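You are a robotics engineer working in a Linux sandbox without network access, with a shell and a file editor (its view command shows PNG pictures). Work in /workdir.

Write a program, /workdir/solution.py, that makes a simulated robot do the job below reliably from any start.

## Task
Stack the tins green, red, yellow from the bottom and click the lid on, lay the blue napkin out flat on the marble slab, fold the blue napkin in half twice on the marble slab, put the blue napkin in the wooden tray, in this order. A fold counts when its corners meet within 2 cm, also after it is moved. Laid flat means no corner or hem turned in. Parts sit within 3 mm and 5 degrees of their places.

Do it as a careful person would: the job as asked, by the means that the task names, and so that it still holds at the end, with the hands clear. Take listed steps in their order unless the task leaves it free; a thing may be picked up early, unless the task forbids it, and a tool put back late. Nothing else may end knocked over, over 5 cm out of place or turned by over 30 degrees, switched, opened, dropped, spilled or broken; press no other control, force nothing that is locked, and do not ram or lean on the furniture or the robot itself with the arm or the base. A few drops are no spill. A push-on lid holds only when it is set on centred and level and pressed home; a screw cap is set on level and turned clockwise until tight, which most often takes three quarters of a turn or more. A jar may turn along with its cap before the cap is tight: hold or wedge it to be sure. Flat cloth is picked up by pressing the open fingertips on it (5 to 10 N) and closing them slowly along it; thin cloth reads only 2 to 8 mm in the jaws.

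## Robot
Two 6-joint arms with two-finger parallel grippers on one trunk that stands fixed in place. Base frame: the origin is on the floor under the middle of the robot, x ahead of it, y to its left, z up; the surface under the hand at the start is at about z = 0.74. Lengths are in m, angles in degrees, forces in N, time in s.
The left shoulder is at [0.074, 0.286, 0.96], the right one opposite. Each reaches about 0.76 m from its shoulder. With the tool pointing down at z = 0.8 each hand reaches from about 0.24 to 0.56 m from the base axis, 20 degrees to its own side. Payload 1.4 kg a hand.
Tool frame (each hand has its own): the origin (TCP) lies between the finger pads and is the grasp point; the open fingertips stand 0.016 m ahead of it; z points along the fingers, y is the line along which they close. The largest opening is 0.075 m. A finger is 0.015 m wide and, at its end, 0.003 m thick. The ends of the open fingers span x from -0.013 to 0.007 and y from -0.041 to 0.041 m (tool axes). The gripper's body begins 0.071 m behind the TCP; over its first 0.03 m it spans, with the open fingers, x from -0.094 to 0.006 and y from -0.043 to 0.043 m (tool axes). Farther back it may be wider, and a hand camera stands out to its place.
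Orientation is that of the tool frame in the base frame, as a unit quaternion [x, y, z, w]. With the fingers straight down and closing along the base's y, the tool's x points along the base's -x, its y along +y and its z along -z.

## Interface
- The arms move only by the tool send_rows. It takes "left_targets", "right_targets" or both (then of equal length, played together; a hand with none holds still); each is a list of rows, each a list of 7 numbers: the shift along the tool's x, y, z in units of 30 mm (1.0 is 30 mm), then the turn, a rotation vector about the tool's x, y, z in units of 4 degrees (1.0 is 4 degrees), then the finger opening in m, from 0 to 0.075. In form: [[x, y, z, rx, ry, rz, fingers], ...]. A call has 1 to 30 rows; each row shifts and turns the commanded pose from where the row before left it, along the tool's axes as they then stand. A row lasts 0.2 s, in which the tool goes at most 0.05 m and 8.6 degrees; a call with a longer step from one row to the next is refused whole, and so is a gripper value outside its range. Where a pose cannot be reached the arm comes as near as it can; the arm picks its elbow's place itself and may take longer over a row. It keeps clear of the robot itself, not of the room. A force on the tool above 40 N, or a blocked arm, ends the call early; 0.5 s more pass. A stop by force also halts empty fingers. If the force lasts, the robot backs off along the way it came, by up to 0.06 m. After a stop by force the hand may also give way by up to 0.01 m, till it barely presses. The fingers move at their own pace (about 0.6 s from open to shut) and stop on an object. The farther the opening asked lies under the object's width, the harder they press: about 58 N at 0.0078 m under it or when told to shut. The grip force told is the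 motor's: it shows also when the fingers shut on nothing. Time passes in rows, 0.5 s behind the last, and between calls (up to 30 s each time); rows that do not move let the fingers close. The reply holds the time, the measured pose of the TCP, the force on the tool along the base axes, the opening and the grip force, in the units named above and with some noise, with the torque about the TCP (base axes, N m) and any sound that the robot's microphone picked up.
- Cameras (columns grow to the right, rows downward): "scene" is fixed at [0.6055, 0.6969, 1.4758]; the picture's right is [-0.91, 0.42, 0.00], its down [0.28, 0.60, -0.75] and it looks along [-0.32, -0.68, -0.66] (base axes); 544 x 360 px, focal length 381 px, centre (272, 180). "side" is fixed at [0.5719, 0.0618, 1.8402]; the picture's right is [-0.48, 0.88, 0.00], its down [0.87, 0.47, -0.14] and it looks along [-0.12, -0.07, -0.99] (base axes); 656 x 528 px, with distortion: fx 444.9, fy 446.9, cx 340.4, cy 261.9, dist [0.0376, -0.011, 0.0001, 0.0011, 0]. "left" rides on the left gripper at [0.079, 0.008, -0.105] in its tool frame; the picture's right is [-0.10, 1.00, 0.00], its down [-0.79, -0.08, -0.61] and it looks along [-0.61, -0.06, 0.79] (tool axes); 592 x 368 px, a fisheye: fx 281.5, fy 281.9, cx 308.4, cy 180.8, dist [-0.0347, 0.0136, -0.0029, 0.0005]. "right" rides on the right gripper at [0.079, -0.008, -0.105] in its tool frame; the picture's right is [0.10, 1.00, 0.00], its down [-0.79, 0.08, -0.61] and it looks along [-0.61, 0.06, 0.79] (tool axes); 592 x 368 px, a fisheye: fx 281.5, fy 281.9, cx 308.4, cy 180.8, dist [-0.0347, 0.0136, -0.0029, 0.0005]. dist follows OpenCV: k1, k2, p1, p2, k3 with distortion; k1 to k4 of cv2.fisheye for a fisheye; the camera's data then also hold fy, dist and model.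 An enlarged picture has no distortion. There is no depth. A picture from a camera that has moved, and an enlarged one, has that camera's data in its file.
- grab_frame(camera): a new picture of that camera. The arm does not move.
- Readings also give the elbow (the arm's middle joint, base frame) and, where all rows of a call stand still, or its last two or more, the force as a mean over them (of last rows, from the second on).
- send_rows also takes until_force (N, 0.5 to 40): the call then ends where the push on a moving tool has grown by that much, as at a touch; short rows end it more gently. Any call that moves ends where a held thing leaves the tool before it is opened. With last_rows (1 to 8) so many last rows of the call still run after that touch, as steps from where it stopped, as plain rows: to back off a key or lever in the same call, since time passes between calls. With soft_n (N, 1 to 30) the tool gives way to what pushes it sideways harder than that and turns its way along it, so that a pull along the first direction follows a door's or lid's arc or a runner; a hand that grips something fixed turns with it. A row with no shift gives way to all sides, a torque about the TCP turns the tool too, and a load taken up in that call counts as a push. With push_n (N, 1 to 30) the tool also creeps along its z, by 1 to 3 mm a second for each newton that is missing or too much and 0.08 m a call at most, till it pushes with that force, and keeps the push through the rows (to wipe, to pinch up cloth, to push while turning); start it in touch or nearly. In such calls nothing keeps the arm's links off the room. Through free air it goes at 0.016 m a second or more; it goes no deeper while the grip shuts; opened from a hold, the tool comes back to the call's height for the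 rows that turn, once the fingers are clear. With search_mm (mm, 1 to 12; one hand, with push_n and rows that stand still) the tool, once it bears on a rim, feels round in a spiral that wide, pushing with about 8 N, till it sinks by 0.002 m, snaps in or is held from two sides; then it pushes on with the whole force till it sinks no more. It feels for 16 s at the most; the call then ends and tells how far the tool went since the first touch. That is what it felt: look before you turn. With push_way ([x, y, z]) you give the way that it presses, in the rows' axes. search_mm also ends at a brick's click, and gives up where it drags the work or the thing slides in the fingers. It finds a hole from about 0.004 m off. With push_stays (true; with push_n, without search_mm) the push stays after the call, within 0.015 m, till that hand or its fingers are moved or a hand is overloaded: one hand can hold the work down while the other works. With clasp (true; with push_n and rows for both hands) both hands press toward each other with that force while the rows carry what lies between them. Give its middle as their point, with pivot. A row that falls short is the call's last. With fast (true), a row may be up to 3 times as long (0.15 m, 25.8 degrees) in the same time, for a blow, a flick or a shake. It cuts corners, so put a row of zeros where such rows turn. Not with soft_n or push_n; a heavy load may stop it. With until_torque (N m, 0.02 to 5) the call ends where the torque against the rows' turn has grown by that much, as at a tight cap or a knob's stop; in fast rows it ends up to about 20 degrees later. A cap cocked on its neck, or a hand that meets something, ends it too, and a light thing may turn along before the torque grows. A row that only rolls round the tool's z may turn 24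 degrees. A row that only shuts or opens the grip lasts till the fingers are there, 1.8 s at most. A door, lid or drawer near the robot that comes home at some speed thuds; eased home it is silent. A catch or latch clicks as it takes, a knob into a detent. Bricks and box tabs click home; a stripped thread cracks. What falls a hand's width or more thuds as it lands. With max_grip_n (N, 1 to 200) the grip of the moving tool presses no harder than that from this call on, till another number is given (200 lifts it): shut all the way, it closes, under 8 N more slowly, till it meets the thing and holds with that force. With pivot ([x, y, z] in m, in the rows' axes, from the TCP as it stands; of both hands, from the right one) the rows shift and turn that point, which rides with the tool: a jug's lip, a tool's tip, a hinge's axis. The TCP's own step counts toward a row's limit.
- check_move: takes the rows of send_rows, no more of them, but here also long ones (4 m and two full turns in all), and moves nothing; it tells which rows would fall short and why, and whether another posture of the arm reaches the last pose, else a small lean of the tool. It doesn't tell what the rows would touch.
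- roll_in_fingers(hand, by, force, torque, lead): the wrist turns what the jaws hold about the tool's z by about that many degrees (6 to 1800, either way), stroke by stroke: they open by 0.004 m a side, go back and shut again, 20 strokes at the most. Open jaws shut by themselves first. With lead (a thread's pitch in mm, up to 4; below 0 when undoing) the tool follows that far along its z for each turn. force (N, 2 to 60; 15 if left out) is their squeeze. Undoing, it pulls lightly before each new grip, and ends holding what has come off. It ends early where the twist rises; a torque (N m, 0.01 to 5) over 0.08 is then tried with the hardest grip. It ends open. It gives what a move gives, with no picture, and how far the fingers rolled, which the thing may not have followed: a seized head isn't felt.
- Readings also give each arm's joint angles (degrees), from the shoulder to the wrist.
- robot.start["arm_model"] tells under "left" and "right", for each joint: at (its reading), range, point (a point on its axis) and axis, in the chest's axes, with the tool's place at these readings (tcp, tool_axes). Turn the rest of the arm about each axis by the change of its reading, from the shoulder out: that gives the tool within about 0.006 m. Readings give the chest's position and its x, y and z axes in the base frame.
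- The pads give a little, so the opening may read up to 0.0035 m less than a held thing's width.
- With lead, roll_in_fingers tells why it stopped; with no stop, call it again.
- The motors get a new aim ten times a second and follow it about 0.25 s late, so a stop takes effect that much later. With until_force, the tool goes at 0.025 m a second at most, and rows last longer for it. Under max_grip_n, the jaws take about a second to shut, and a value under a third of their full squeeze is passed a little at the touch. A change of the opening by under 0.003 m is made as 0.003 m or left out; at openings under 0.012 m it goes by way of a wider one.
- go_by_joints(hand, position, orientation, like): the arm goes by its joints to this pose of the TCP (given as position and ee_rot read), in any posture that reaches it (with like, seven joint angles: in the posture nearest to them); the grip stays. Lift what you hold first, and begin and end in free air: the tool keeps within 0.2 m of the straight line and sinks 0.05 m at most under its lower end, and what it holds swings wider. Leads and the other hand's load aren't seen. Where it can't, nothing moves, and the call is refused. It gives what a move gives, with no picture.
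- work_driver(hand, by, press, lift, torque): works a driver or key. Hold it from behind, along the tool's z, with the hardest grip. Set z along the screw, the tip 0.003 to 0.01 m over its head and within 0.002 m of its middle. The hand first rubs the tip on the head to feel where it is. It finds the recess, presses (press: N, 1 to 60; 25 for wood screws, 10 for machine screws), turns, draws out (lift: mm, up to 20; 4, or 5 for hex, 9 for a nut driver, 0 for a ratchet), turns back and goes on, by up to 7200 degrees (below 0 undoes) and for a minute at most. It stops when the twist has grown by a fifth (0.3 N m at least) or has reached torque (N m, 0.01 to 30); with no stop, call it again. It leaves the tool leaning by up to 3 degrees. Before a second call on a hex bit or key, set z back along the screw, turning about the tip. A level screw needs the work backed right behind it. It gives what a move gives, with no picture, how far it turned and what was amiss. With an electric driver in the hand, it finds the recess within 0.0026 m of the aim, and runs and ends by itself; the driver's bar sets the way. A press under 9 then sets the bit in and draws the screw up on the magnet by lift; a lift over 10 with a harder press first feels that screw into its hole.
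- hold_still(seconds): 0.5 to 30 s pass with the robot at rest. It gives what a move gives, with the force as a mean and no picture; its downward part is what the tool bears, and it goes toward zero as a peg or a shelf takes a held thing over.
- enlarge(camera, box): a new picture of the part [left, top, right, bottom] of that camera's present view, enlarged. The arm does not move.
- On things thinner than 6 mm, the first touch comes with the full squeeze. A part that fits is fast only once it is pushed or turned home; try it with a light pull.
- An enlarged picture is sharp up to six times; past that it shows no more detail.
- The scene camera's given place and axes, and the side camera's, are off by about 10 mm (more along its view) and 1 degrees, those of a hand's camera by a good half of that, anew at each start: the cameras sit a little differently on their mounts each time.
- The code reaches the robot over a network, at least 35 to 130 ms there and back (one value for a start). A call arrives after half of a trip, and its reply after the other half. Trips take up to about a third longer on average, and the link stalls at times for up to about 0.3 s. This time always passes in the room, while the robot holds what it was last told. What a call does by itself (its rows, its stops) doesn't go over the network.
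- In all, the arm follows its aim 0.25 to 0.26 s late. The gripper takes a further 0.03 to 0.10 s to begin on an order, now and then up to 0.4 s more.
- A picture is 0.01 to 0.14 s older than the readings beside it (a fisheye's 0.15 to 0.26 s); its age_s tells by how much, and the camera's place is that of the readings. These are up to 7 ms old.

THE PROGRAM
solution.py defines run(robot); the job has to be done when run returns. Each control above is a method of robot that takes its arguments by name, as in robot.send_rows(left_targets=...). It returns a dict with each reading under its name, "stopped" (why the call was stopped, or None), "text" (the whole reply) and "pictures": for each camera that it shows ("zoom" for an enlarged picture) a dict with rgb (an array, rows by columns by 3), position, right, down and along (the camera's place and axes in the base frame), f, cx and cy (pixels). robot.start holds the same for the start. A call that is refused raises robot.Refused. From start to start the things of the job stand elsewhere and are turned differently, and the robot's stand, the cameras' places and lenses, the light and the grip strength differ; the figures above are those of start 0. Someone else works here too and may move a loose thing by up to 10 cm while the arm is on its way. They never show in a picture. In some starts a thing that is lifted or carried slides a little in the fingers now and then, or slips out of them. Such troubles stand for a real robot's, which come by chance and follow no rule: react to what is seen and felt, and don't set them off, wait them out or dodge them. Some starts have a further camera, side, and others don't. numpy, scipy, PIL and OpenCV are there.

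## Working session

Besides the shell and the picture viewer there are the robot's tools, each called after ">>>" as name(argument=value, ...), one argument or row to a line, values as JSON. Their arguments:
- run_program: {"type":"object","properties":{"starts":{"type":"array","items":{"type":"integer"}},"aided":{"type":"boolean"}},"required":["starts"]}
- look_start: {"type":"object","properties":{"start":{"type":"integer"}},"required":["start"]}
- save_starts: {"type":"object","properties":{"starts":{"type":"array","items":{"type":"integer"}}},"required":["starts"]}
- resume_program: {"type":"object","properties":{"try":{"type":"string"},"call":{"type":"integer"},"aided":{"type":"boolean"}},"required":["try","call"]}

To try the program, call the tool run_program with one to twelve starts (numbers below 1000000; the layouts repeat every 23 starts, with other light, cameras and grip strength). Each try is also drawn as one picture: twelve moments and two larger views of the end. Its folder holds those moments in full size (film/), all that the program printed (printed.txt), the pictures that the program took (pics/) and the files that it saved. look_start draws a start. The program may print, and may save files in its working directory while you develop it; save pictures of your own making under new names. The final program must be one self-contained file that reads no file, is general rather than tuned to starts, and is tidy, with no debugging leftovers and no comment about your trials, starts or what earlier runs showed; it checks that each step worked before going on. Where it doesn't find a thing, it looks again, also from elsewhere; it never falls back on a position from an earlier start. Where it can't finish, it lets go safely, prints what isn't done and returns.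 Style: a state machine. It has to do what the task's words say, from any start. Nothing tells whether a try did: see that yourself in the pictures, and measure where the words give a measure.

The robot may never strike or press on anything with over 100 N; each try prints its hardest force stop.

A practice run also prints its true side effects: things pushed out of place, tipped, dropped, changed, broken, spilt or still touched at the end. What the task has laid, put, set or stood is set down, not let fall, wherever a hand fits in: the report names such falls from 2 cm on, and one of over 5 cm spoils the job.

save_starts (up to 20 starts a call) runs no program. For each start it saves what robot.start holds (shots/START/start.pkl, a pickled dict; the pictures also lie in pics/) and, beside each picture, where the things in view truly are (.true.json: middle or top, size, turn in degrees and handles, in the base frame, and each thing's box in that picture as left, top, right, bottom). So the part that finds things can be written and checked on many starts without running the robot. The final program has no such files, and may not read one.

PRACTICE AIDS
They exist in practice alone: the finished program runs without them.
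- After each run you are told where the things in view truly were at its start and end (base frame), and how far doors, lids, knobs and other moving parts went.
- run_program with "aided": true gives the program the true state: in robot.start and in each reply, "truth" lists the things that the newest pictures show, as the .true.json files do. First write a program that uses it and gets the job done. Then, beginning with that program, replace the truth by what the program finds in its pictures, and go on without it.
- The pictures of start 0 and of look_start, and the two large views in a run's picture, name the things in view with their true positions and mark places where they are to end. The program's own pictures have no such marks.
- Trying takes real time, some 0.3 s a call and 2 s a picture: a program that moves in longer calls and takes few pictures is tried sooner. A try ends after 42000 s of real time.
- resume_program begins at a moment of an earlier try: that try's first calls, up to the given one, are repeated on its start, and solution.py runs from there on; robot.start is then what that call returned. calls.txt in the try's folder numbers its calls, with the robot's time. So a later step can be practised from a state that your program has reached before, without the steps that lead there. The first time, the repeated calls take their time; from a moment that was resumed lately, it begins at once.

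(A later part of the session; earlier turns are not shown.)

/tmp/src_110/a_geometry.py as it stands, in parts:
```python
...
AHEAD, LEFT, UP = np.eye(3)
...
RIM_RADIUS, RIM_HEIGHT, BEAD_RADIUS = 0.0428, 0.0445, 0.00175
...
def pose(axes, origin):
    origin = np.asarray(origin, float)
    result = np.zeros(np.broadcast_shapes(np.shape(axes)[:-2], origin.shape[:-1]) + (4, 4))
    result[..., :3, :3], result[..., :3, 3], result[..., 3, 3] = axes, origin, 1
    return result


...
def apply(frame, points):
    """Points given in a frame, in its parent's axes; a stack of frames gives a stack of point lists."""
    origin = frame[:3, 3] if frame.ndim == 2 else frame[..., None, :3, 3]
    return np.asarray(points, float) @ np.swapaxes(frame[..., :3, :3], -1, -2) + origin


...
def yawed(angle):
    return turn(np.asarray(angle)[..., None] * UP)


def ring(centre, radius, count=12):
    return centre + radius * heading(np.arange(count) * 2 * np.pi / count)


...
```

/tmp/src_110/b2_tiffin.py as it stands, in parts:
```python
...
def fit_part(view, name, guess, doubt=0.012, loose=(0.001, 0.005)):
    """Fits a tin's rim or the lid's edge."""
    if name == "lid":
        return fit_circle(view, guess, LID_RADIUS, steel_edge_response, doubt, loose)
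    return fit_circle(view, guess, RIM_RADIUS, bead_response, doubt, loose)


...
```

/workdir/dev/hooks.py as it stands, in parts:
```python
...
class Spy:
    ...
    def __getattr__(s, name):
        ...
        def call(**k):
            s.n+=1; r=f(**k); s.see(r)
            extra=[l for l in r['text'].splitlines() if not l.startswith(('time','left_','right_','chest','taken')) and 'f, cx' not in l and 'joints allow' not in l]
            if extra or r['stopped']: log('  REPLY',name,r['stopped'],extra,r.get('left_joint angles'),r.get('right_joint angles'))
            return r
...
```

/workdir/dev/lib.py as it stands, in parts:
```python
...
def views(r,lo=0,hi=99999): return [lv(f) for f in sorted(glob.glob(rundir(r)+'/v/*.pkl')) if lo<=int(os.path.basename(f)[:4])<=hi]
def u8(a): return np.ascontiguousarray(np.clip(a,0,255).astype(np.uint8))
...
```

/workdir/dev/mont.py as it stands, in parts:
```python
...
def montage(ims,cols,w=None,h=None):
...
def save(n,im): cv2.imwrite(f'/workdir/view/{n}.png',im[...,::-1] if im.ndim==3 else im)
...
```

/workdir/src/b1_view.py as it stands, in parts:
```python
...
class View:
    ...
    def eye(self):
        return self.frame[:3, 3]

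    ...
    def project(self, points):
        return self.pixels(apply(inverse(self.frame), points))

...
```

View /workdir/view/v.png

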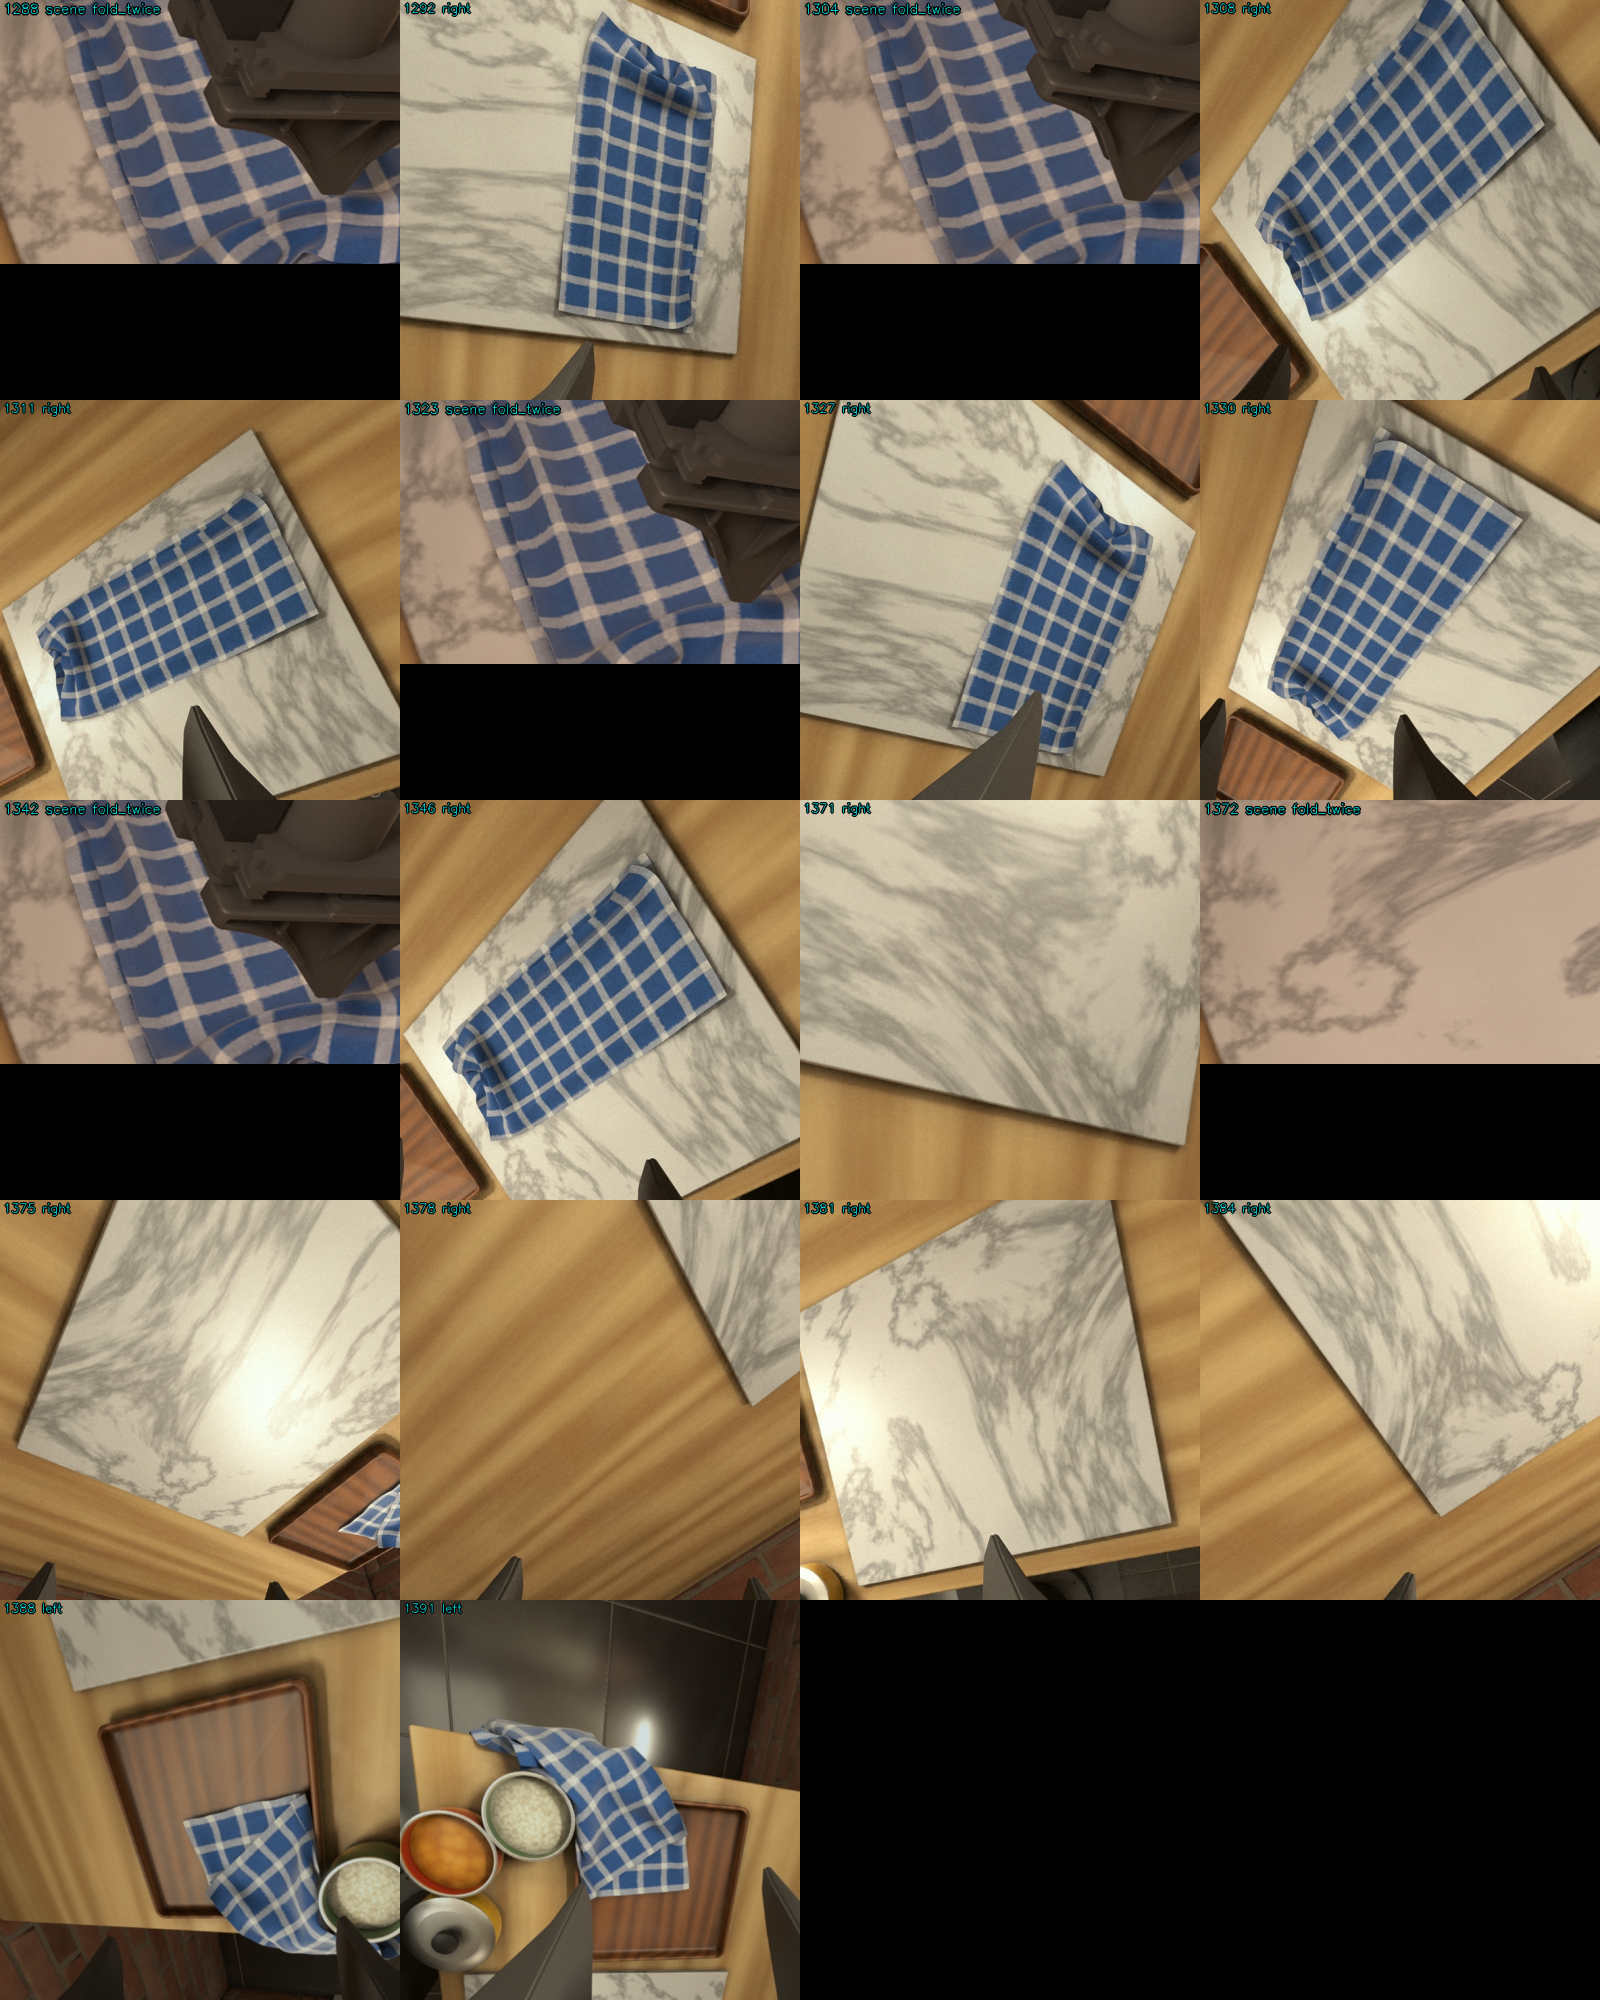

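```bash
cd /workdir/dev; sed -i "s/'chest','taken'))/'chest','taken','stops so far'))/" hooks.py; grep -v "stops so far'\]" ../runs/119_start2/log.txt | awk -F'[][ ]' '$2>=70 && $2<=225' | cut -c1-170; cat ../src/d_tiffin.py
```

```text
[71 93s 92r] STATE -> find_parts
[79 108s 105r] STATE -> move_part
[80 110s 106r] PLAN red left [0.2572 0.2264 0.8244]
[83 114s 111r]   refind green [0.257  0.2257 0.7847] [-0.  -0.4]
[87 119s 115r]   refind red [ 0.2665 -0.2358  0.785 ] [0.3 0.3]
[90 121s 117r]   refind red [ 0.2653 -0.2357  0.785 ] [0.4 0.2]
[97 127s 124r]   grip red [ -6.5 -41.8 -16.8] tilt [0.8 2.9] open 0.0034
[102 136s 136r]   grip red [ -6.5 -41.9 -16.6] tilt [-0.1 -0.4] open 0.0034
[104 137s 138r]   grip red [ -6.3 -41.7 -16.9] tilt [-0.2 -0.4] open 0.0034
[104 137s 138r]   aimed (array([-1.,  1., 60.]), 0) [-0.8  1.3 61.7]
[109 140s 143r]   grip red [ -8.4 -44.9 -13. ] tilt [1.2 0.6] open 0.0034
[125 154s 160r]   refind red [0.2568 0.2249 0.8288] [-2.4 -5.2]
[125 154s 160r] STATE -> move_part
[126 158s 163r] PLAN red left [0.2574 0.2254 0.8249]
[130 162s 166r]   refind red [0.2573 0.2261 0.8286] [-2.3 -5.1]
[133 164s 168r]   refind red [0.2573 0.2263 0.8289] [-2.  -4.9]
[139 170s 175r]   grip red [ -4.3  41.6 -14.6] tilt [-0.4 -2.4] open 0.0034
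[143 177s 184r]   grip red [ -4.1  41.4 -14.8] tilt [0.2 0.4] open 0.0034
[147 180s 188r]   grip red [ -4.2  41.4 -14.7] tilt [0.  0.3] open 0.0034
[147 180s 188r]   aimed (array([ 2.,  1., 61.]), 2) [ 1.1  0.8 62.2]
[152 184s 193r]   grip red [ -4.2  41.5 -14.8] tilt [-0.1 -0.1] open 0.0034
[167 196s 209r]   refind red [0.2578 0.228  0.8256] [ 0.4 -0.1]
[167 196s 209r] STATE -> move_part
[168 199s 210r] PLAN yellow left [0.2578 0.228  0.8656]
[171 203s 214r]   refind red [0.257  0.2271 0.825 ] [ 0.2 -0. ]
[176 209s 220r]   refind yellow [0.2985 0.3596 0.7849] [0.  0.7]
[179 211s 222r]   refind yellow [0.2986 0.3599 0.7851] [0.1 0.7]
[185 216s 228r]   grip yellow [ -4.7  41.8 -15.8] tilt [ 2.  -0.4] open 0.0036
[188 224s 237r]   grip yellow [ -3.8  40.5 -18. ] tilt [0.8 1.6] open 0.0036
[191 226s 240r]   grip yellow [ -4.   40.7 -17.6] tilt [-0.1 -0.4] open 0.0036
[191 226s 240r]   aimed (array([ 1.,  3., 60.]), 2) [-0.3 -0.7 63.8]
[195 228s 244r]   grip yellow [ -3.7  40.4 -18.2] tilt [0.  0.4] open 0.0036
[209 240s 265r] SETBACK move_part Setback('the yellow part is not where it was') ['move_part', 'move_next', 'refind']
[209 240s 265r] STATE -> find_parts
[216 248s 273r] STATE -> move_part
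[216 248s 273r] PLAN yellow left [0.2577 0.2288 0.8644]
[220 253s 277r] SETBACK move_part Setback('the yellow part is not where it was') ['move_part', 'move_next', 'pick_up', 'refind']
[220 253s 277r] STATE -> find_parts


# ---------------------------------------------------------------- handling the tiffin

PARTS = ("green", "red", "yellow", "lid")


class Tiffin:
    """The tins and the lid: where they are, how far the stack has got, and how they are moved."""

    def __init__(self, rig):
        self.rig = rig
        self.places = {}
        self.stack = [PARTS[0]]
        self.carrier, self.load, self.grip, self.origin = None, None, None, None

    @property
    def next(self):
        return (*PARTS, None)[len(self.stack)]

    @staticmethod
    def own_height(name):
        return LID_HEIGHT if name == "lid" else RIM_HEIGHT

    def resting(self, name, spot):
        """Where a part's rim is if the part, or the stack that it tops, stands at a spot."""
        tiers = self.stack.index(name) if name in self.stack else 0
        return self.rig.on_surface(spot) + (self.own_height(name) + tiers * TIN_PITCH) * UP

    def seat(self, name):
        """Where the rim of the next part belongs."""
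        return self.places[self.stack[-1]] + (LID_PITCH if name == "lid" else TIN_PITCH) * UP

    def record(self, name, place):
        self.places[name] = place
        self.rig.posts[name] = (place + 0.004 * UP, LID_RADIUS)
        if name == "lid":
            self.rig.posts["knob"] = (place + KNOB_HEIGHT * UP, 0.013)

    def forget(self, name):
        self.places.pop(name, None)
        for post in (name, "knob") if name == "lid" else (name,):
            self.rig.posts.pop(post, None)

    # ------------------------------------------------------------ finding

    def spot(self, view, name, around):
        """Looks for a part in a view and records where it is."""
        guesses = [self.resting(name, place) for place in part_candidates(view, name, self.resting(name, around))]
        if name == self.next and self.stack[-1] in self.places:
            guesses.insert(0, self.seat(name))
        fits = [fit_part(view, name, pose(np.eye(3), guess), 0.016, (0.002, 0.02)) for guess in guesses]
        fits = [(rim, found) for rim, found in fits if found > 0.4 and is_part(view, name, rim)]
        if fits:
            self.record(name, max(fits, key=lambda fit: fit[1])[0][:3, 3])
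        return bool(fits)

    def survey(self):
        """Finds the top of the stack and the loose parts: where they were last seen, then all round the slab."""
        rig, missing = self.rig, list(PARTS[len(self.stack) - 1:])
        zones = [(name, self.places[name]) for name in missing if name in self.places]
        zones += [(None, rig.slab.centre + [x, y, 0]) for x, far in ((-0.1, 0.3), (-0.05, 0.15), (-0.1, 0.42), (0.03, 0.33))
                  for y in (far, -far)]
        for sought, zone in zones:
            if missing and sought in missing + [None]:
                arm = rig.nearer(zone)
                rig.rest(rig.other(arm))
                view = rig.go_look(arm, disc(zone, 0.19), steepness=0.8)
                missing = [name for name in missing if not self.spot(view, name, zone)]
                if self.next not in missing and self.stack[-1] in missing and self.is_on_stack(self.next):
                    missing.remove(self.stack[-1])
        if missing:
            raise Setback("not in sight: " + ", ".join(missing))

    def is_on_stack(self, name):
        return self.stack[-1] in self.places and norm(self.places[name] - self.seat(name)) < 0.025

    def refind(self, arm, name):
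        """Measures a part from close by, where it is expected; returns the frame of its rim."""
        view = self.rig.look(arm, ring(self.places[name], 0.075))
        rim, found = fit_part(view, name, pose(np.eye(3), self.places[name]), 0.02, (0.004, 0.06))
        if found < 0.35 or not is_part(view, name, rim):
            raise Setback(f"the {name} part is not where it was")
        self.record(name, rim[:3, 3])
        return rim

    # ------------------------------------------------------------ planning

    def holds(self, arm, name, grip, place, opening=0.04):
        """Hand poses all round a part's axis that hold it at a place, and their costs."""
        yaws = np.radians(np.arange(-100, 101, 10))
        poses = pose(yawed(arm.outward(place) + yaws), place) @ inverse(grip)
        own = [post for post, (top, _) in self.rig.posts.items() if post == name or norm(level(top - place)) < 0.03]
        costs = sum(self.rig.strain(arm, shifted(poses, lift * UP), opening, own) for lift in (0, 0.045))
        return poses, costs + 0.3 * yaws ** 2

    def best_hold(self, arm, name, grip, place):
        poses, costs = self.holds(arm, name, grip, place)
        return poses[costs.argmin()], costs.min()

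    def best_grip(self, arm, name, start, goal):
        """The part's pose in the hand that suits both ends of a way best, and its cost."""
        bites = [[0, 0, KNOB_HEIGHT - 0.012]] if name == "lid" else [[0, side * RIM_RADIUS, -0.014] for side in (-1, 1)]
        options = []
        for bite, tilt in itertools.product(bites, np.radians([-20, -10, 0, 10, 20, 30])):
            grip = shifted(inverse(hand_pose(bite, 0.0, tilt)), [-0.003, 0, 0])
            cost = sum(self.best_hold(arm, name, grip, place)[1] for place in (start, goal))
            options.append((grip, cost + 2 * (tilt - 0.17) ** 2))
        return min(options, key=lambda option: option[1])

    def plan(self, name):
        """The arm, grip and goal for a part's next trip: onto the stack, or to where the other arm can take over."""
        rig, start, seat = self.rig, self.places[name], self.seat(name)
        builder = rig.nearer(seat)
        for arm in rig.arms:
            rig.rest(arm)
        grip, cost = self.best_grip(builder, name, start, seat)
        trips = [(cost - 1.5, builder, grip, seat)]
        if cost > 1.5:
            helper = rig.other(builder)
            spots = [self.resting(name, spot) for spot in Plan([0.35, 0, 0], 0.12, 0.02).points.reshape(-1, 3)]
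            spots += list(Plan(self.resting(name, rig.slab.centre), 0.12, 0.04).points.reshape(-1, 3))
            spots = [spot for spot in spots if rig.slab.beyond(spot) < -0.06 and self.is_free(name, spot, 0.12)]
            for spot in sorted(spots, key=lambda spot: max(arm.distance(spot) for arm in rig.arms))[:12:4]:
                grip, cost = self.best_grip(helper, name, start, spot)
                trips.append((cost + self.best_grip(builder, name, spot, seat)[1], helper, grip, spot))
        cost, *trip = min(trips, key=lambda trip: trip[0])
        if np.isinf(cost):
            raise Setback(f"the {name} part is out of reach")
        return trip

    def is_free(self, name, spot, room):
        return all(norm(level(spot - place)) > room for other, place in self.places.items() if other != name)

    # ------------------------------------------------------------ moving a part

    def pick_up(self, arm, name, grip):
        rig = self.rig
        hold = self.best_hold(arm, name, grip, self.places[name])[0]
        rig.travel(arm, shifted(hold, 0.06 * UP), 0.046 if name == "lid" else 0.03)
        for lift in (0.04, 0.025):
            rig.go(arm, shifted(hold, lift * UP))
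            hold = shifted(hold, self.refind(arm, name)[:3, 3] - (hold @ grip)[:3, 3])
        rig.go(arm, hold, 0.012)
        rig.settle({arm: hold}, 0.0012)
        rig.set_jaws({arm: 0.0})
        self.carrier, self.load, self.grip, self.origin = arm, name, grip, self.places[name]
        self.forget(name)
        rig.go(arm, shifted(hold, 0.018 * UP), 0.008)
        self.check_grip()

    def check_grip(self):
        """Measures how the carried part sits in the hand; returns the view."""
        arm, name = self.carrier, self.load
        view = self.rig.look(arm, ring(self.held[:3, 3], 0.07))
        rim, found = fit_part(view, name, self.held, 0.012, (0.004, 0.12))
        for guess in (rim, self.held):
            if found < 0.35:
                rim, found = fit_part(view, name, guess, 0.02, (0.008, 0.25))
        if found < 0.35 or gap(rim, self.held)[0] > 0.015:
            raise Setback(f"the {name} part does not sit in the hand")
        self.grip = inverse(arm.pose) @ rim
        return view

    @property
    def held(self):
        return self.carrier.pose @ self.grip

    def hand_for(self, place, yaw=None):
        """The hand pose that holds the carried part level at a place."""
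        return pose(yawed(bearing(self.held[:3, 0]) if yaw is None else yaw), place) @ inverse(self.grip)

    def carry(self, goal):
        """Takes the part to just over a goal, low above whatever it passes."""
        rig, arm, name = self.rig, self.carrier, self.load
        ends = np.array([self.held[:3, 3], goal])
        way = arm.chain.foot + np.linspace(*arm.distance(ends), 25)[:, None] * heading(np.linspace(*arm.outward(ends), 25))
        floor = np.where(rig.slab.beyond(way) < 0.06, rig.slab.centre[2], rig.table)
        for top, radius in (post for other, post in rig.posts.items() if other != "mast"):
            floor = np.where(norm(level(way - top)) < radius + 0.06, np.maximum(floor, top[2]), floor)
        way[:, 2] = (floor - 1.5 * norm(level(way[:, None] - way))).max(1) + self.own_height(name) + 0.016
        options = self.hand_for(way[:, None], bearing(self.held[:3, 0]) + np.radians(np.arange(-180, 180, 3)))
        route, cost = rig.cheapest_route(arm, options, 0.1 * rig.strain(arm, options, arm.opening), arm.pose)
        if np.isinf(cost):
            raise Setback(f"no free way for the {name} part")
        rig.follow({arm: route}, 0.025)

    def aim_at_stack(self):
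        """Brings the carried part over the stack's top, both seen in the same pictures."""
        rig, arm, base = self.rig, self.carrier, self.stack[-1]
        for doubt in (0.015, 0.005):
            rig.settle({arm: self.hand_for(self.seat(self.load) + 0.022 * UP)}, 0.0015)
            rim, found = fit_part(self.check_grip(), base, pose(np.eye(3), self.places[base]), doubt, (0.001, 0.003))
            if found < 0.16:
                raise Setback("the stack is not where it was")
            self.record(base, rim[:3, 3])

    def lower(self, goal):
        """Lowers the carried part, level and in small checked steps, till it rests at the goal."""
        rig, arm, yaw = self.rig, self.carrier, bearing(self.held[:3, 0])
        rig.settle({arm: self.hand_for(goal + 0.011 * UP, yaw)}, 0.001, 3)
        self.check_grip()
        for lift, tries in ((0.009, 5), (0.006, 3), (0.003, 2), (-0.002, 1)):
            rig.settle({arm: self.hand_for(goal + lift * UP, yaw)}, 0.0008, tries)

    def press_home(self):
        """Presses the part onto the stack: a tin lightly, the lid till it snaps in."""
        rig, arm = self.rig, self.carrier
        relaxed = arm.aim
        rig.press({arm: -4 * UP})
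        for _ in range(10):
            if self.load == "lid" and not self.has_snapped() and norm(arm.force) < 33:
                rig.press({arm: -4 * UP})
        rig.swing({arm: relaxed}, 0.015)

    def has_snapped(self):
        return "snap" in self.rig.sounds or "click" in self.rig.sounds

    def let_go(self):
        rig, arm = self.rig, self.carrier
        self.carrier = None
        rig.set_jaws({arm: arm.opening + 0.024})
        rig.go(arm, shifted(arm.pose, 0.04 * UP), 0.012)

    def put_back(self):
        """Sets a part that is still in the hand down where it came from, or else where it is."""
        if self.carrier is None:
            return
        try:
            if self.carrier.opening > 0.0015:
                try:
                    if norm(level(self.held[:3, 3] - self.origin)) > 0.02:
                        self.carry(self.origin)
                except Setback:
                    self.origin = self.resting(self.load, self.held[:3, 3])
                self.rig.go(self.carrier, self.hand_for(self.origin), 0.008)
        finally:
            self.record(self.load, self.held[:3, 3])
            self.let_go()

    def move_next(self):
        """Takes the next part one trip further, and counts it to the stack if it is then seated there."""
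        name = self.next
        arm, grip, goal = self.plan(name)
        onto_stack = np.allclose(goal, self.seat(name))
        if onto_stack and not self.is_on_stack(name):
            self.check_stack(arm)
        self.pick_up(arm, name, grip)
        self.carry(self.seat(name) if onto_stack else goal)
        if onto_stack:
            self.aim_at_stack()
            goal, self.rig.sounds = self.seat(name), ""
        self.lower(goal)
        if onto_stack:
            self.press_home()
        self.record(name, goal)
        if name == "lid" and onto_stack and self.has_snapped():
            self.stack.append(name)
        self.let_go()
        rim = self.refind(arm, name)
        if name != "lid" and onto_stack and norm(rim[:2, 2]) < 0.04 and rim[2, 3] < goal[2] + 0.004:
            self.stack.append(name)

    def check_stack(self, arm):
        """Measures the stack's top from close by."""
        base = self.stack[-1]
        grip = inverse(hand_pose(0.04 * UP, 0.0, 0.2))
        self.rig.travel(arm, self.best_hold(arm, base, grip, self.places[base])[0])
        self.refind(arm, base)
```

```bash
cd /workdir/dev; python3 v.py 119_start2 184 232 4 400; sed -n 196,210p ../runs/119_start2/calls.txt | cut -c1-150; cat ../src/b2_tiffin.py; sed -n 22,40p ../src/a_geometry.py; cat lib.py
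```

```text
11
196 229.2 s send_rows
197 230.0 s send_rows
198 230.8 s send_rows
199 231.6 s send_rows
200 232.4 s send_rows
201 233.2 s send_rows
202 233.9 s send_rows
203 234.7 s send_rows
204 235.9 s send_rows
205 236.7 s send_rows
206 237.7 s send_rows
207 239.1 s send_rows
208 240.1 s hold_still
209 240.2 s enlarge
210 242.1 s send_rows


# ---------------------------------------------------------------- seeing the tiffin

def wall_colours(rgb):
    """Which pixels have the colour of each tin's wall."""
    red, green, blue = np.moveaxis(rgb + 1, -1, 0)
    return {"green": (green > 1.02 * red) & (green > 1.15 * blue),
            "red": (green < 0.42 * red) & (red > 50),
            "yellow": (blue < 0.29 * red) & (green > 0.56 * red) & (green < 0.95 * red) & (red > 70)}


def edge_strength(rgb):
    """How sharply the colour changes along scans; changes of hue count more than those of light."""
    logs = np.log(rgb + 12)
    return 5 * norm(ndimage.gaussian_filter1d(logs - 0.6 * logs.mean(-1, keepdims=True), 1.5, axis=1, order=1))


def greyness(rgb):
    return np.clip(2.5 - np.ptp(np.log(rgb + 12), axis=-1) / 0.35, 0, 1) * ~wall_colours(rgb)["green"]


def steel_edge_response(rgb):
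    """How well each place on outward scans fits the outer edge of something grey."""
    return edge_strength(rgb) * np.roll(greyness(rgb), 4, 1)


def bead_response(rgb):
    """How well each place on outward scans fits the middle of a tin's steel bead, whose inner side mirrors the wall."""
    half = round(BEAD_RADIUS / SCAN_STEP)
    return np.roll(steel_edge_response(rgb), -half, 1) * np.roll(0.6 + 0.4 * np.tanh(2 * edge_strength(rgb)), half, 1)


def consensus(effects, wanted, weights, spread, tolerance):
    """The values, within about spread, with which effects @ values meets the weightiest set of wanted numbers."""
    scaled = effects * spread
    products = (scaled[:, :, None] * scaled[:, None]).reshape(len(wanted), len(spread) ** 2)
    trust = np.random.default_rng(0).random((400, len(wanted))) * weights.sum() < 6 * weights
    for width in tolerance * np.array([3, 2, 1, 1]):
        normal = (trust @ products).reshape(-1, len(spread), len(spread)) + 2 * tolerance ** 2 * np.eye(len(spread))
        trials = np.linalg.solve(normal, ((trust * wanted) @ scaled)[..., None])[..., 0]
        trust = weights * np.exp(-0.5 * ((trials @ scaled.T - wanted) / width) ** 2)
    return spread * trials[np.argmax(trust.sum(1) - norm(trials) ** 2)]


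def fit_circle(view, guess, radius, response, doubt, loose):
    """Fits a circle that lies within doubt of the origin of a frame; returns its frame and the share of it found.

    loose gives how far the circle may be off in height (m) and in tilt (radians).
    """
    spokes = ring(0, 1.0, 120)
    offsets = np.arange(-doubt - 0.008, doubt + 0.008, SCAN_STEP)

    def scan(frame):
        across = unit(np.cross(np.cross(UP, spokes), apply(inverse(frame), view.eye) - radius * spokes))
        points = apply(frame, radius * spokes[:, None] + offsets[:, None] * across[:, None])
        shown = ndimage.minimum_filter1d(view.shows(points), 17, axis=1)
        return across, np.sqrt(np.tanh(response(view.sample(points))) * shown)

    across, scores = scan(guess)
    shifts = Plan(np.zeros(3), doubt, 0.0007).points.reshape(-1, 3)
    shifts = shifts[norm(shifts) <= doubt]
    along = shifts @ spokes.T
    crossings = (along + np.sqrt(radius ** 2 - norm(shifts)[:, None] ** 2 + along ** 2) - radius) * np.sum(across * spokes, 1)
    votes = ndimage.gaussian_filter1d(scores, 2 + 500 * loose[0], axis=1)
    values = np.r_[shifts[votes[np.arange(len(spokes)), np.searchsorted(offsets, crossings)].sum(1).argmax()], 0, 0]
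    for window in (0.003 + 0.06 * loose[1], 0.003):
        across, scores = scan(guess @ small_pose(np.r_[values, 0]))
        peaks = (scores == ndimage.maximum_filter1d(scores, 13, axis=1)) & (scores > 0.26) & (np.abs(offsets) < window)
        rows, columns = np.nonzero(peaks)
        effects = np.c_[across, np.cross(radius * spokes, across)[:, :2]][rows]
        wanted = offsets[columns] + effects @ values
        values = consensus(effects, wanted, scores[peaks], np.array([0.03, 0.03, loose[0], loose[1], loose[1]]), 0.0004)
    return guess @ small_pose(np.r_[values, 0]), np.sum(np.abs(effects @ values - wanted) < 0.0005) / len(spokes)


def fit_part(view, name, guess, doubt=0.012, loose=(0.001, 0.005)):
    """Fits a tin's rim or the lid's edge."""
    if name == "lid":
        return fit_circle(view, guess, LID_RADIUS, steel_edge_response, doubt, loose)
    return fit_circle(view, guess, RIM_RADIUS, bead_response, doubt, loose)


def ring_mean(image, plan, inner, outer):
    distance = norm(Plan(np.zeros(3), np.ceil(outer / plan.cell) * plan.cell, plan.cell).points)
    kernel = (distance >= inner) & (distance <= outer)
    return cv2.filter2D(image.astype(np.float32), -1, kernel / kernel.sum())


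def part_candidates(view, name, around):
    """Up to three places on the level of around where a part's rim may have its middle, the likeliest first."""
    plan = Plan(around + (KNOB_HEIGHT - 0.005 if name == "lid" else -0.01) * UP, 0.4, 0.002)
    rgb, shown = view.sample(plan.points), view.shows(plan.points)
    if name == "lid":
        grey = shown & (rgb.min(-1) > 0.55 * rgb.max(-1))
        light = np.log(rgb.mean(-1) + 12)
        knob = ring_mean(light, plan, 0.018, 0.04) - ring_mean(light, plan, 0, 0.01)
        score = (np.clip(knob / 0.6, 0, 1) * ring_mean(grey, plan, 0, 0.04) * ring_mean(shown, plan, 0, 0.016) ** 4
                 * ring_mean(rgb.max(-1) > 70, plan, 0.05, 0.06) * ring_mean(rgb.max(-1) < 110, plan, 0, 0.01))
    else:
        score = 3 * ring_mean(wall_colours(rgb)[name] & shown, plan, RIM_RADIUS - 0.005, RIM_RADIUS + 0.002)
    for _ in range(3):
        if score.max() < 0.2:
            break
        place = plan.best(score)
        score[norm(plan.points - place) < 0.03] = 0
        yield at_height(place, around[2])


def is_part(view, name, rim):
    """Whether a circle with this frame has the part's dark knob or coloured wall."""
    if name == "lid":
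        knob, dome = (view.sample(apply(rim, ring(z * UP, radius, 30))) for z, radius in ((0.013, 0.009), (0, 0.036)))
        return np.percentile(knob, 40) < 0.7 * np.median(dome) and np.median(dome[:, 2] - dome[:, 0]) < 12
    points = apply(rim, ring(-0.008 * UP, RIM_RADIUS, 90))
    votes = {colour: np.mean(match & view.shows(points)) for colour, match in wall_colours(view.sample(points)).items()}
    return votes[name] == max(votes.values()) > 0.1

TABLE_HEIGHT = 0.74
SLAB_SIDE, SLAB_THICKNESS = 0.37, 0.01
MARBLE_TINT = np.array([1.06, 1.0, 0.87])

# A tin is placed by the middle line of its bead, the lid by its outer edge.
RIM_RADIUS, RIM_HEIGHT, BEAD_RADIUS = 0.0428, 0.0445, 0.00175
LID_RADIUS, LID_HEIGHT, KNOB_HEIGHT = 0.045, 0.0065, 0.0215
TIN_PITCH, LID_PITCH = 0.04, 0.002
SCAN_STEP = 0.00025

NAPKIN_SIDE, FOLD_TOLERANCE = 0.31, 0.013
TRAY_SIDE, TRAY_WALL, TRAY_FLOOR, TRAY_HEIGHT = 0.215, 0.005, 0.005, 0.022

JAW_OPEN = 0.075
TIP_AHEAD = 0.016
JOINT_STIFFNESS = np.array([75.0, 75.0, 75.0, 10.0, 10.0, 10.0])


import sys,glob,pickle,os
sys.path.insert(0,'/workdir/dev')
from mont import *
for _f in sorted(glob.glob('/workdir/src/*.py')): exec(compile(open(_f).read(),_f,'exec'))
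np.set_printoptions(precision=4, suppress=True, linewidth=180)
def lv(f):
    d=pickle.load(open(f,'rb')); v=View.__new__(View); v.__dict__=d['view']; v.rgb=v.rgb.astype(np.float32); d['v']=v; v.__dict__.setdefault('glare',225)
    if 'slab' in d: d['slab']=Square(**d['slab'])
    return d
def rundir(r): return sorted(glob.glob(f'/workdir/runs/{r}')+glob.glob(f'/workdir/runs/{r}_*'))[0]
def views(r,lo=0,hi=99999): return [lv(f) for f in sorted(glob.glob(rundir(r)+'/v/*.pkl')) if lo<=int(os.path.basename(f)[:4])<=hi]
def u8(a): return np.ascontiguousarray(np.clip(a,0,255).astype(np.uint8))
def ck(run,n=None):
    class U(pickle.Unpickler):
        def persistent_load(s,name): return globals()[name]
    fs=sorted(glob.glob(rundir(run)+'/ck/*.pkl'))
    return U(open(fs[-1] if n is None else f'{rundir(run)}/ck/{n:04d}.pkl','rb')).load()
import json
def things(s): 
    T={}
    for f in glob.glob(f'/workdir/shots/{s}/pics/*.true.json'): T.update({t['name']:t for t in json.load(open(f))['things']})
    return T
class FakeRobot:
    def __init__(s,n): s.start=load(n)
def fake(n):
    rig=Rig(FakeRobot(n)); T=things(n); rig.slab=Square(np.array(T['marble slab']['top']),0.0,SLAB_SIDE)
    g=np.array(T['green tiffin tin']['centre']); rig.posts['lid']=(at_height(g,0.871),0.045); rig.posts['knob']=(at_height(g,0.888),0.013)
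    return rig,T
```

View /workdir/view/v.png

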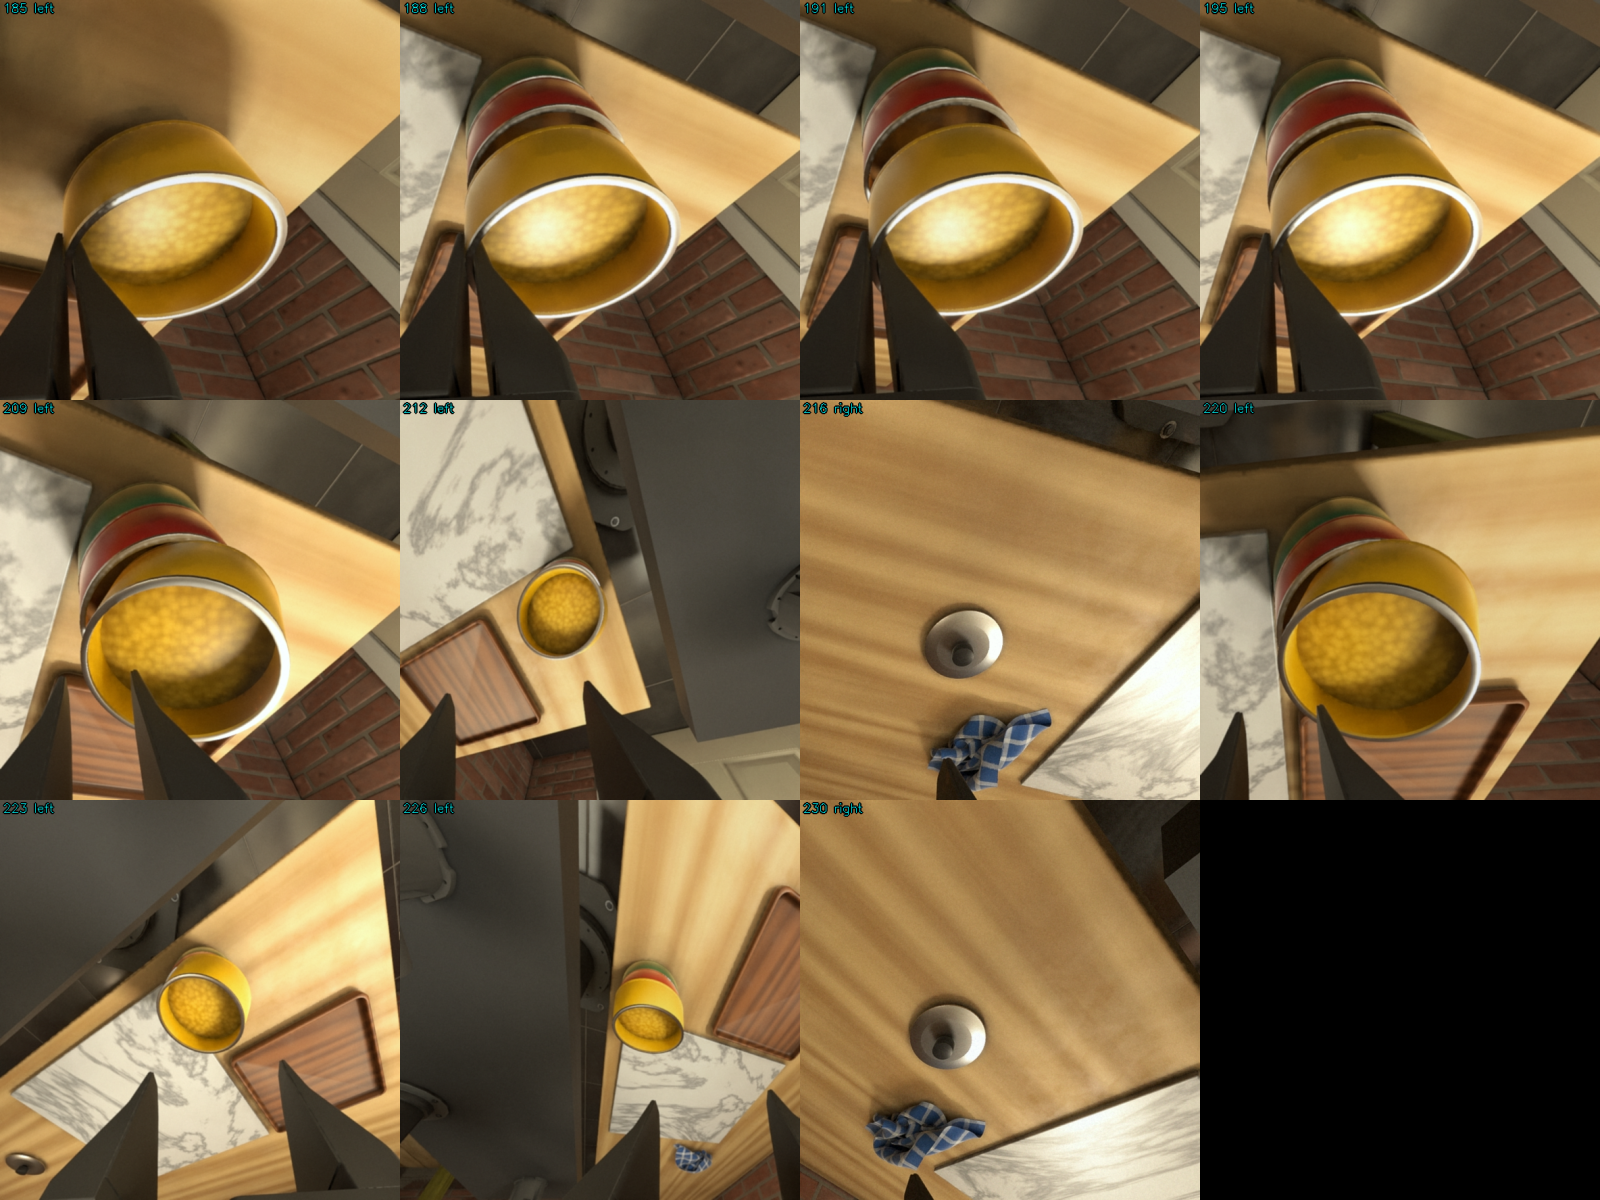

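```bash
cd /workdir/dev; cat > t.py <<'EOF'
from lib import *
ims=[]
for d in views('119_start2',185,226):
    T=d['truth']; y=T['yellow tiffin tin']; v=d['v']
    if d['n']==216: continue
    if d['n']==185: print(y)
    sl=d['slab']; g=sl.centre+(np.array(y['centre'])-T['marble slab']['top'])@yawed(sl.yaw).T+0.022*UP
    print(d['n'],y['centre'],y['tilt'],T['red tiffin tin']['centre'],g)
    im=u8(v.rgb)
    for col,doubt,loose in [((255,0,0),0.02,(0.004,0.06)),((0,255,0),0.012,(0.004,0.12)),((0,0,255),0.02,(0.008,0.25))]:
        rim,f=fit_part(v,'yellow',pose(np.eye(3),g),doubt,loose); rim2,f2=fit_part(v,'yellow',rim,0.005,loose)
        print('   ',((rim[:3,3]-g)*1e3).round(1),np.degrees(rim[:2,2]).round(1),round(f,2),'|',((rim2[:3,3]-g)*1e3).round(1),np.degrees(rim2[:2,2]).round(1),round(f2,2))
        for p in v.project(apply(rim,ring(0,RIM_RADIUS,60))): cv2.circle(im,tuple(p.round().astype(int).tolist()),1,col,-1)
    if d['n'] in(185,195,209): ims.append(im)
save('v',montage(ims,3,660))
EOF
python3 t.py
```

```text
{'name': 'yellow tiffin tin', 'centre': [0.293, 0.35, 0.777], 'size': [0.088, 0.088, 0.046], 'yaw': 23.0, 'tilt': 1, 'foot_top_z': [0.753, 0.801]}
185 [0.293, 0.35, 0.777] 1 [0.255, 0.221, 0.803] [0.2965 0.3556 0.7986]
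    [-0.6  2.2  2.4] [ 2.2 -0.2] 0.63 | [-0.6  2.1  2.5] [ 2.2 -0.2] 0.61
    [-0.6  2.1  2.6] [ 2.1 -0.1] 0.61 | [-0.6  2.2  2.4] [ 2.1 -0.2] 0.59
    [-0.5  2.2  2.4] [ 2.1 -0.2] 0.6 | [-0.7  2.   2.6] [ 2.2 -0.1] 0.6
188 [0.256, 0.219, 0.863] 1 [0.255, 0.221, 0.803] [0.2582 0.225  0.8846]
    [-1.5 -0.1  3.6] [0.6 1.3] 0.59 | [-1.5 -0.3  3.8] [0.7 1.5] 0.6
    [-1.5 -0.2  3.7] [0.6 1.4] 0.57 | [-1.5 -0.3  3.8] [0.7 1.4] 0.59
    [-1.6 -0.4  3.9] [0.7 1.5] 0.59 | [-1.6 -0.6  4.1] [0.8 1.6] 0.59
191 [0.256, 0.224, 0.863] 2 [0.255, 0.221, 0.803] [0.2582 0.23   0.8846]
    [-0.9 -1.9  3.7] [-0.2 -0.3] 0.62 | [-0.8 -1.9  3.7] [-0.2 -0.3] 0.62
    [-0.8 -1.8  3.6] [-0.3 -0.3] 0.62 | [-0.9 -2.1  3.8] [-0.2 -0.2] 0.61
    [-1.  -2.1  3.9] [-0.2 -0.1] 0.62 | [-1.  -2.1  3.9] [-0.1 -0.2] 0.62
195 [0.257, 0.223, 0.85] 2 [0.255, 0.221, 0.803] [0.2592 0.229  0.8716]
    [-1.3 -1.3  3.4] [-0.1  0.1] 0.57 | [-1.4 -1.5  3.7] [0.  0.2] 0.57
    [-1.3 -1.2  3.4] [-0.2  0.1] 0.58 | [-1.3 -1.4  3.5] [-0.   0.1] 0.57
    [-1.4 -1.4  3.6] [-0.1  0.2] 0.58 | [-1.5 -1.6  3.8] [0.  0.2] 0.57
209 [0.253, 0.226, 0.847] 21 [0.254, 0.221, 0.803] [0.2553 0.232  0.8686]
    [  0.6 -12.1   1.1] [ 1.3 -4. ] 0.26 | [  0.1 -11.    5.5] [ -1.7 -11. ] 0.42
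    [ 1.7 -4.4 -1.1] [  3.2 -19.7] 0.57 | [ 1.3 -6.4 -0.6] [  3.4 -20.3] 0.69
    [ 2.9 -4.8 -0.1] [  5.3 -22.5] 0.57 | [ 1.3 -6.5 -0.5] [  3.6 -20.2] 0.72
212 [0.253, 0.226, 0.847] 21 [0.254, 0.221, 0.803] [0.2553 0.232  0.8686]
    [ 3.2 -4.6 -1.5] [-0.7 -0.1] 0.55 | [ 2.1 -6.  -0.3] [-1.7 -1.2] 0.53
    [ 3.3 -4.2 -2.4] [-1.   0.4] 0.55 | [ 2.2 -2.2 -8. ] [-7.6  4. ] 0.68
    [-0.8 -3.4 -7. ] [-30.   -1.8] 0.83 | [-3.  -5.6  1.1] [-20.4   4.3] 0.8
220 [0.253, 0.226, 0.847] 21 [0.254, 0.221, 0.803] [0.2553 0.232  0.8686]
    [  3.5 -11.5  -0.5] [-0.7 -2.2] 0.26 | [ 1.9 -9.2  2.8] [  0.6 -11. ] 0.37
    [ 2.5 -8.2  1.9] [  3.5 -19.4] 0.49 | [ 2.3 -7.   0.1] [  3.7 -20. ] 0.81
    [ 3.6 -3.6  1.7] [  5.6 -20.6] 0.67 | [ 2.3 -7.   0.1] [  3.6 -20. ] 0.81
223 [0.253, 0.226, 0.847] 21 [0.254, 0.221, 0.803] [0.2553 0.232  0.8686]
    [  1.9 -12.2   3. ] [ 1.8 -3.4] 0.26 | [  1.7 -10.3   5.5] [  2.1 -10.1] 0.43
    [  2.8 -10.2  -4.5] [  4.  -19.6] 0.56 | [ 2.6 -8.2 -2.6] [  3.4 -20.1] 0.97
    [ 2.6 -7.5 -4.6] [  2.7 -20.5] 0.78 | [ 2.6 -8.2 -2.7] [  3.3 -20. ] 0.97
226 [0.253, 0.226, 0.847] 21 [0.254, 0.221, 0.803] [0.2553 0.232  0.8686]
    [  0.1 -18.7  -1. ] [ 1.2 -0.3] 0.21 | [ -0.1 -18.9  -1.4] [ 2.  -0.2] 0.22
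    [ 2.8  2.3 -0.2] [ 1.4 -6.7] 0.23 | [ 1.9 -9.3 -4.4] [  2.9 -20.4] 0.73
    [  3.4 -13.   -6.4] [  4.1 -20. ] 0.52 | [ 2.2 -9.7 -3.4] [  3.1 -20.4] 0.88
```

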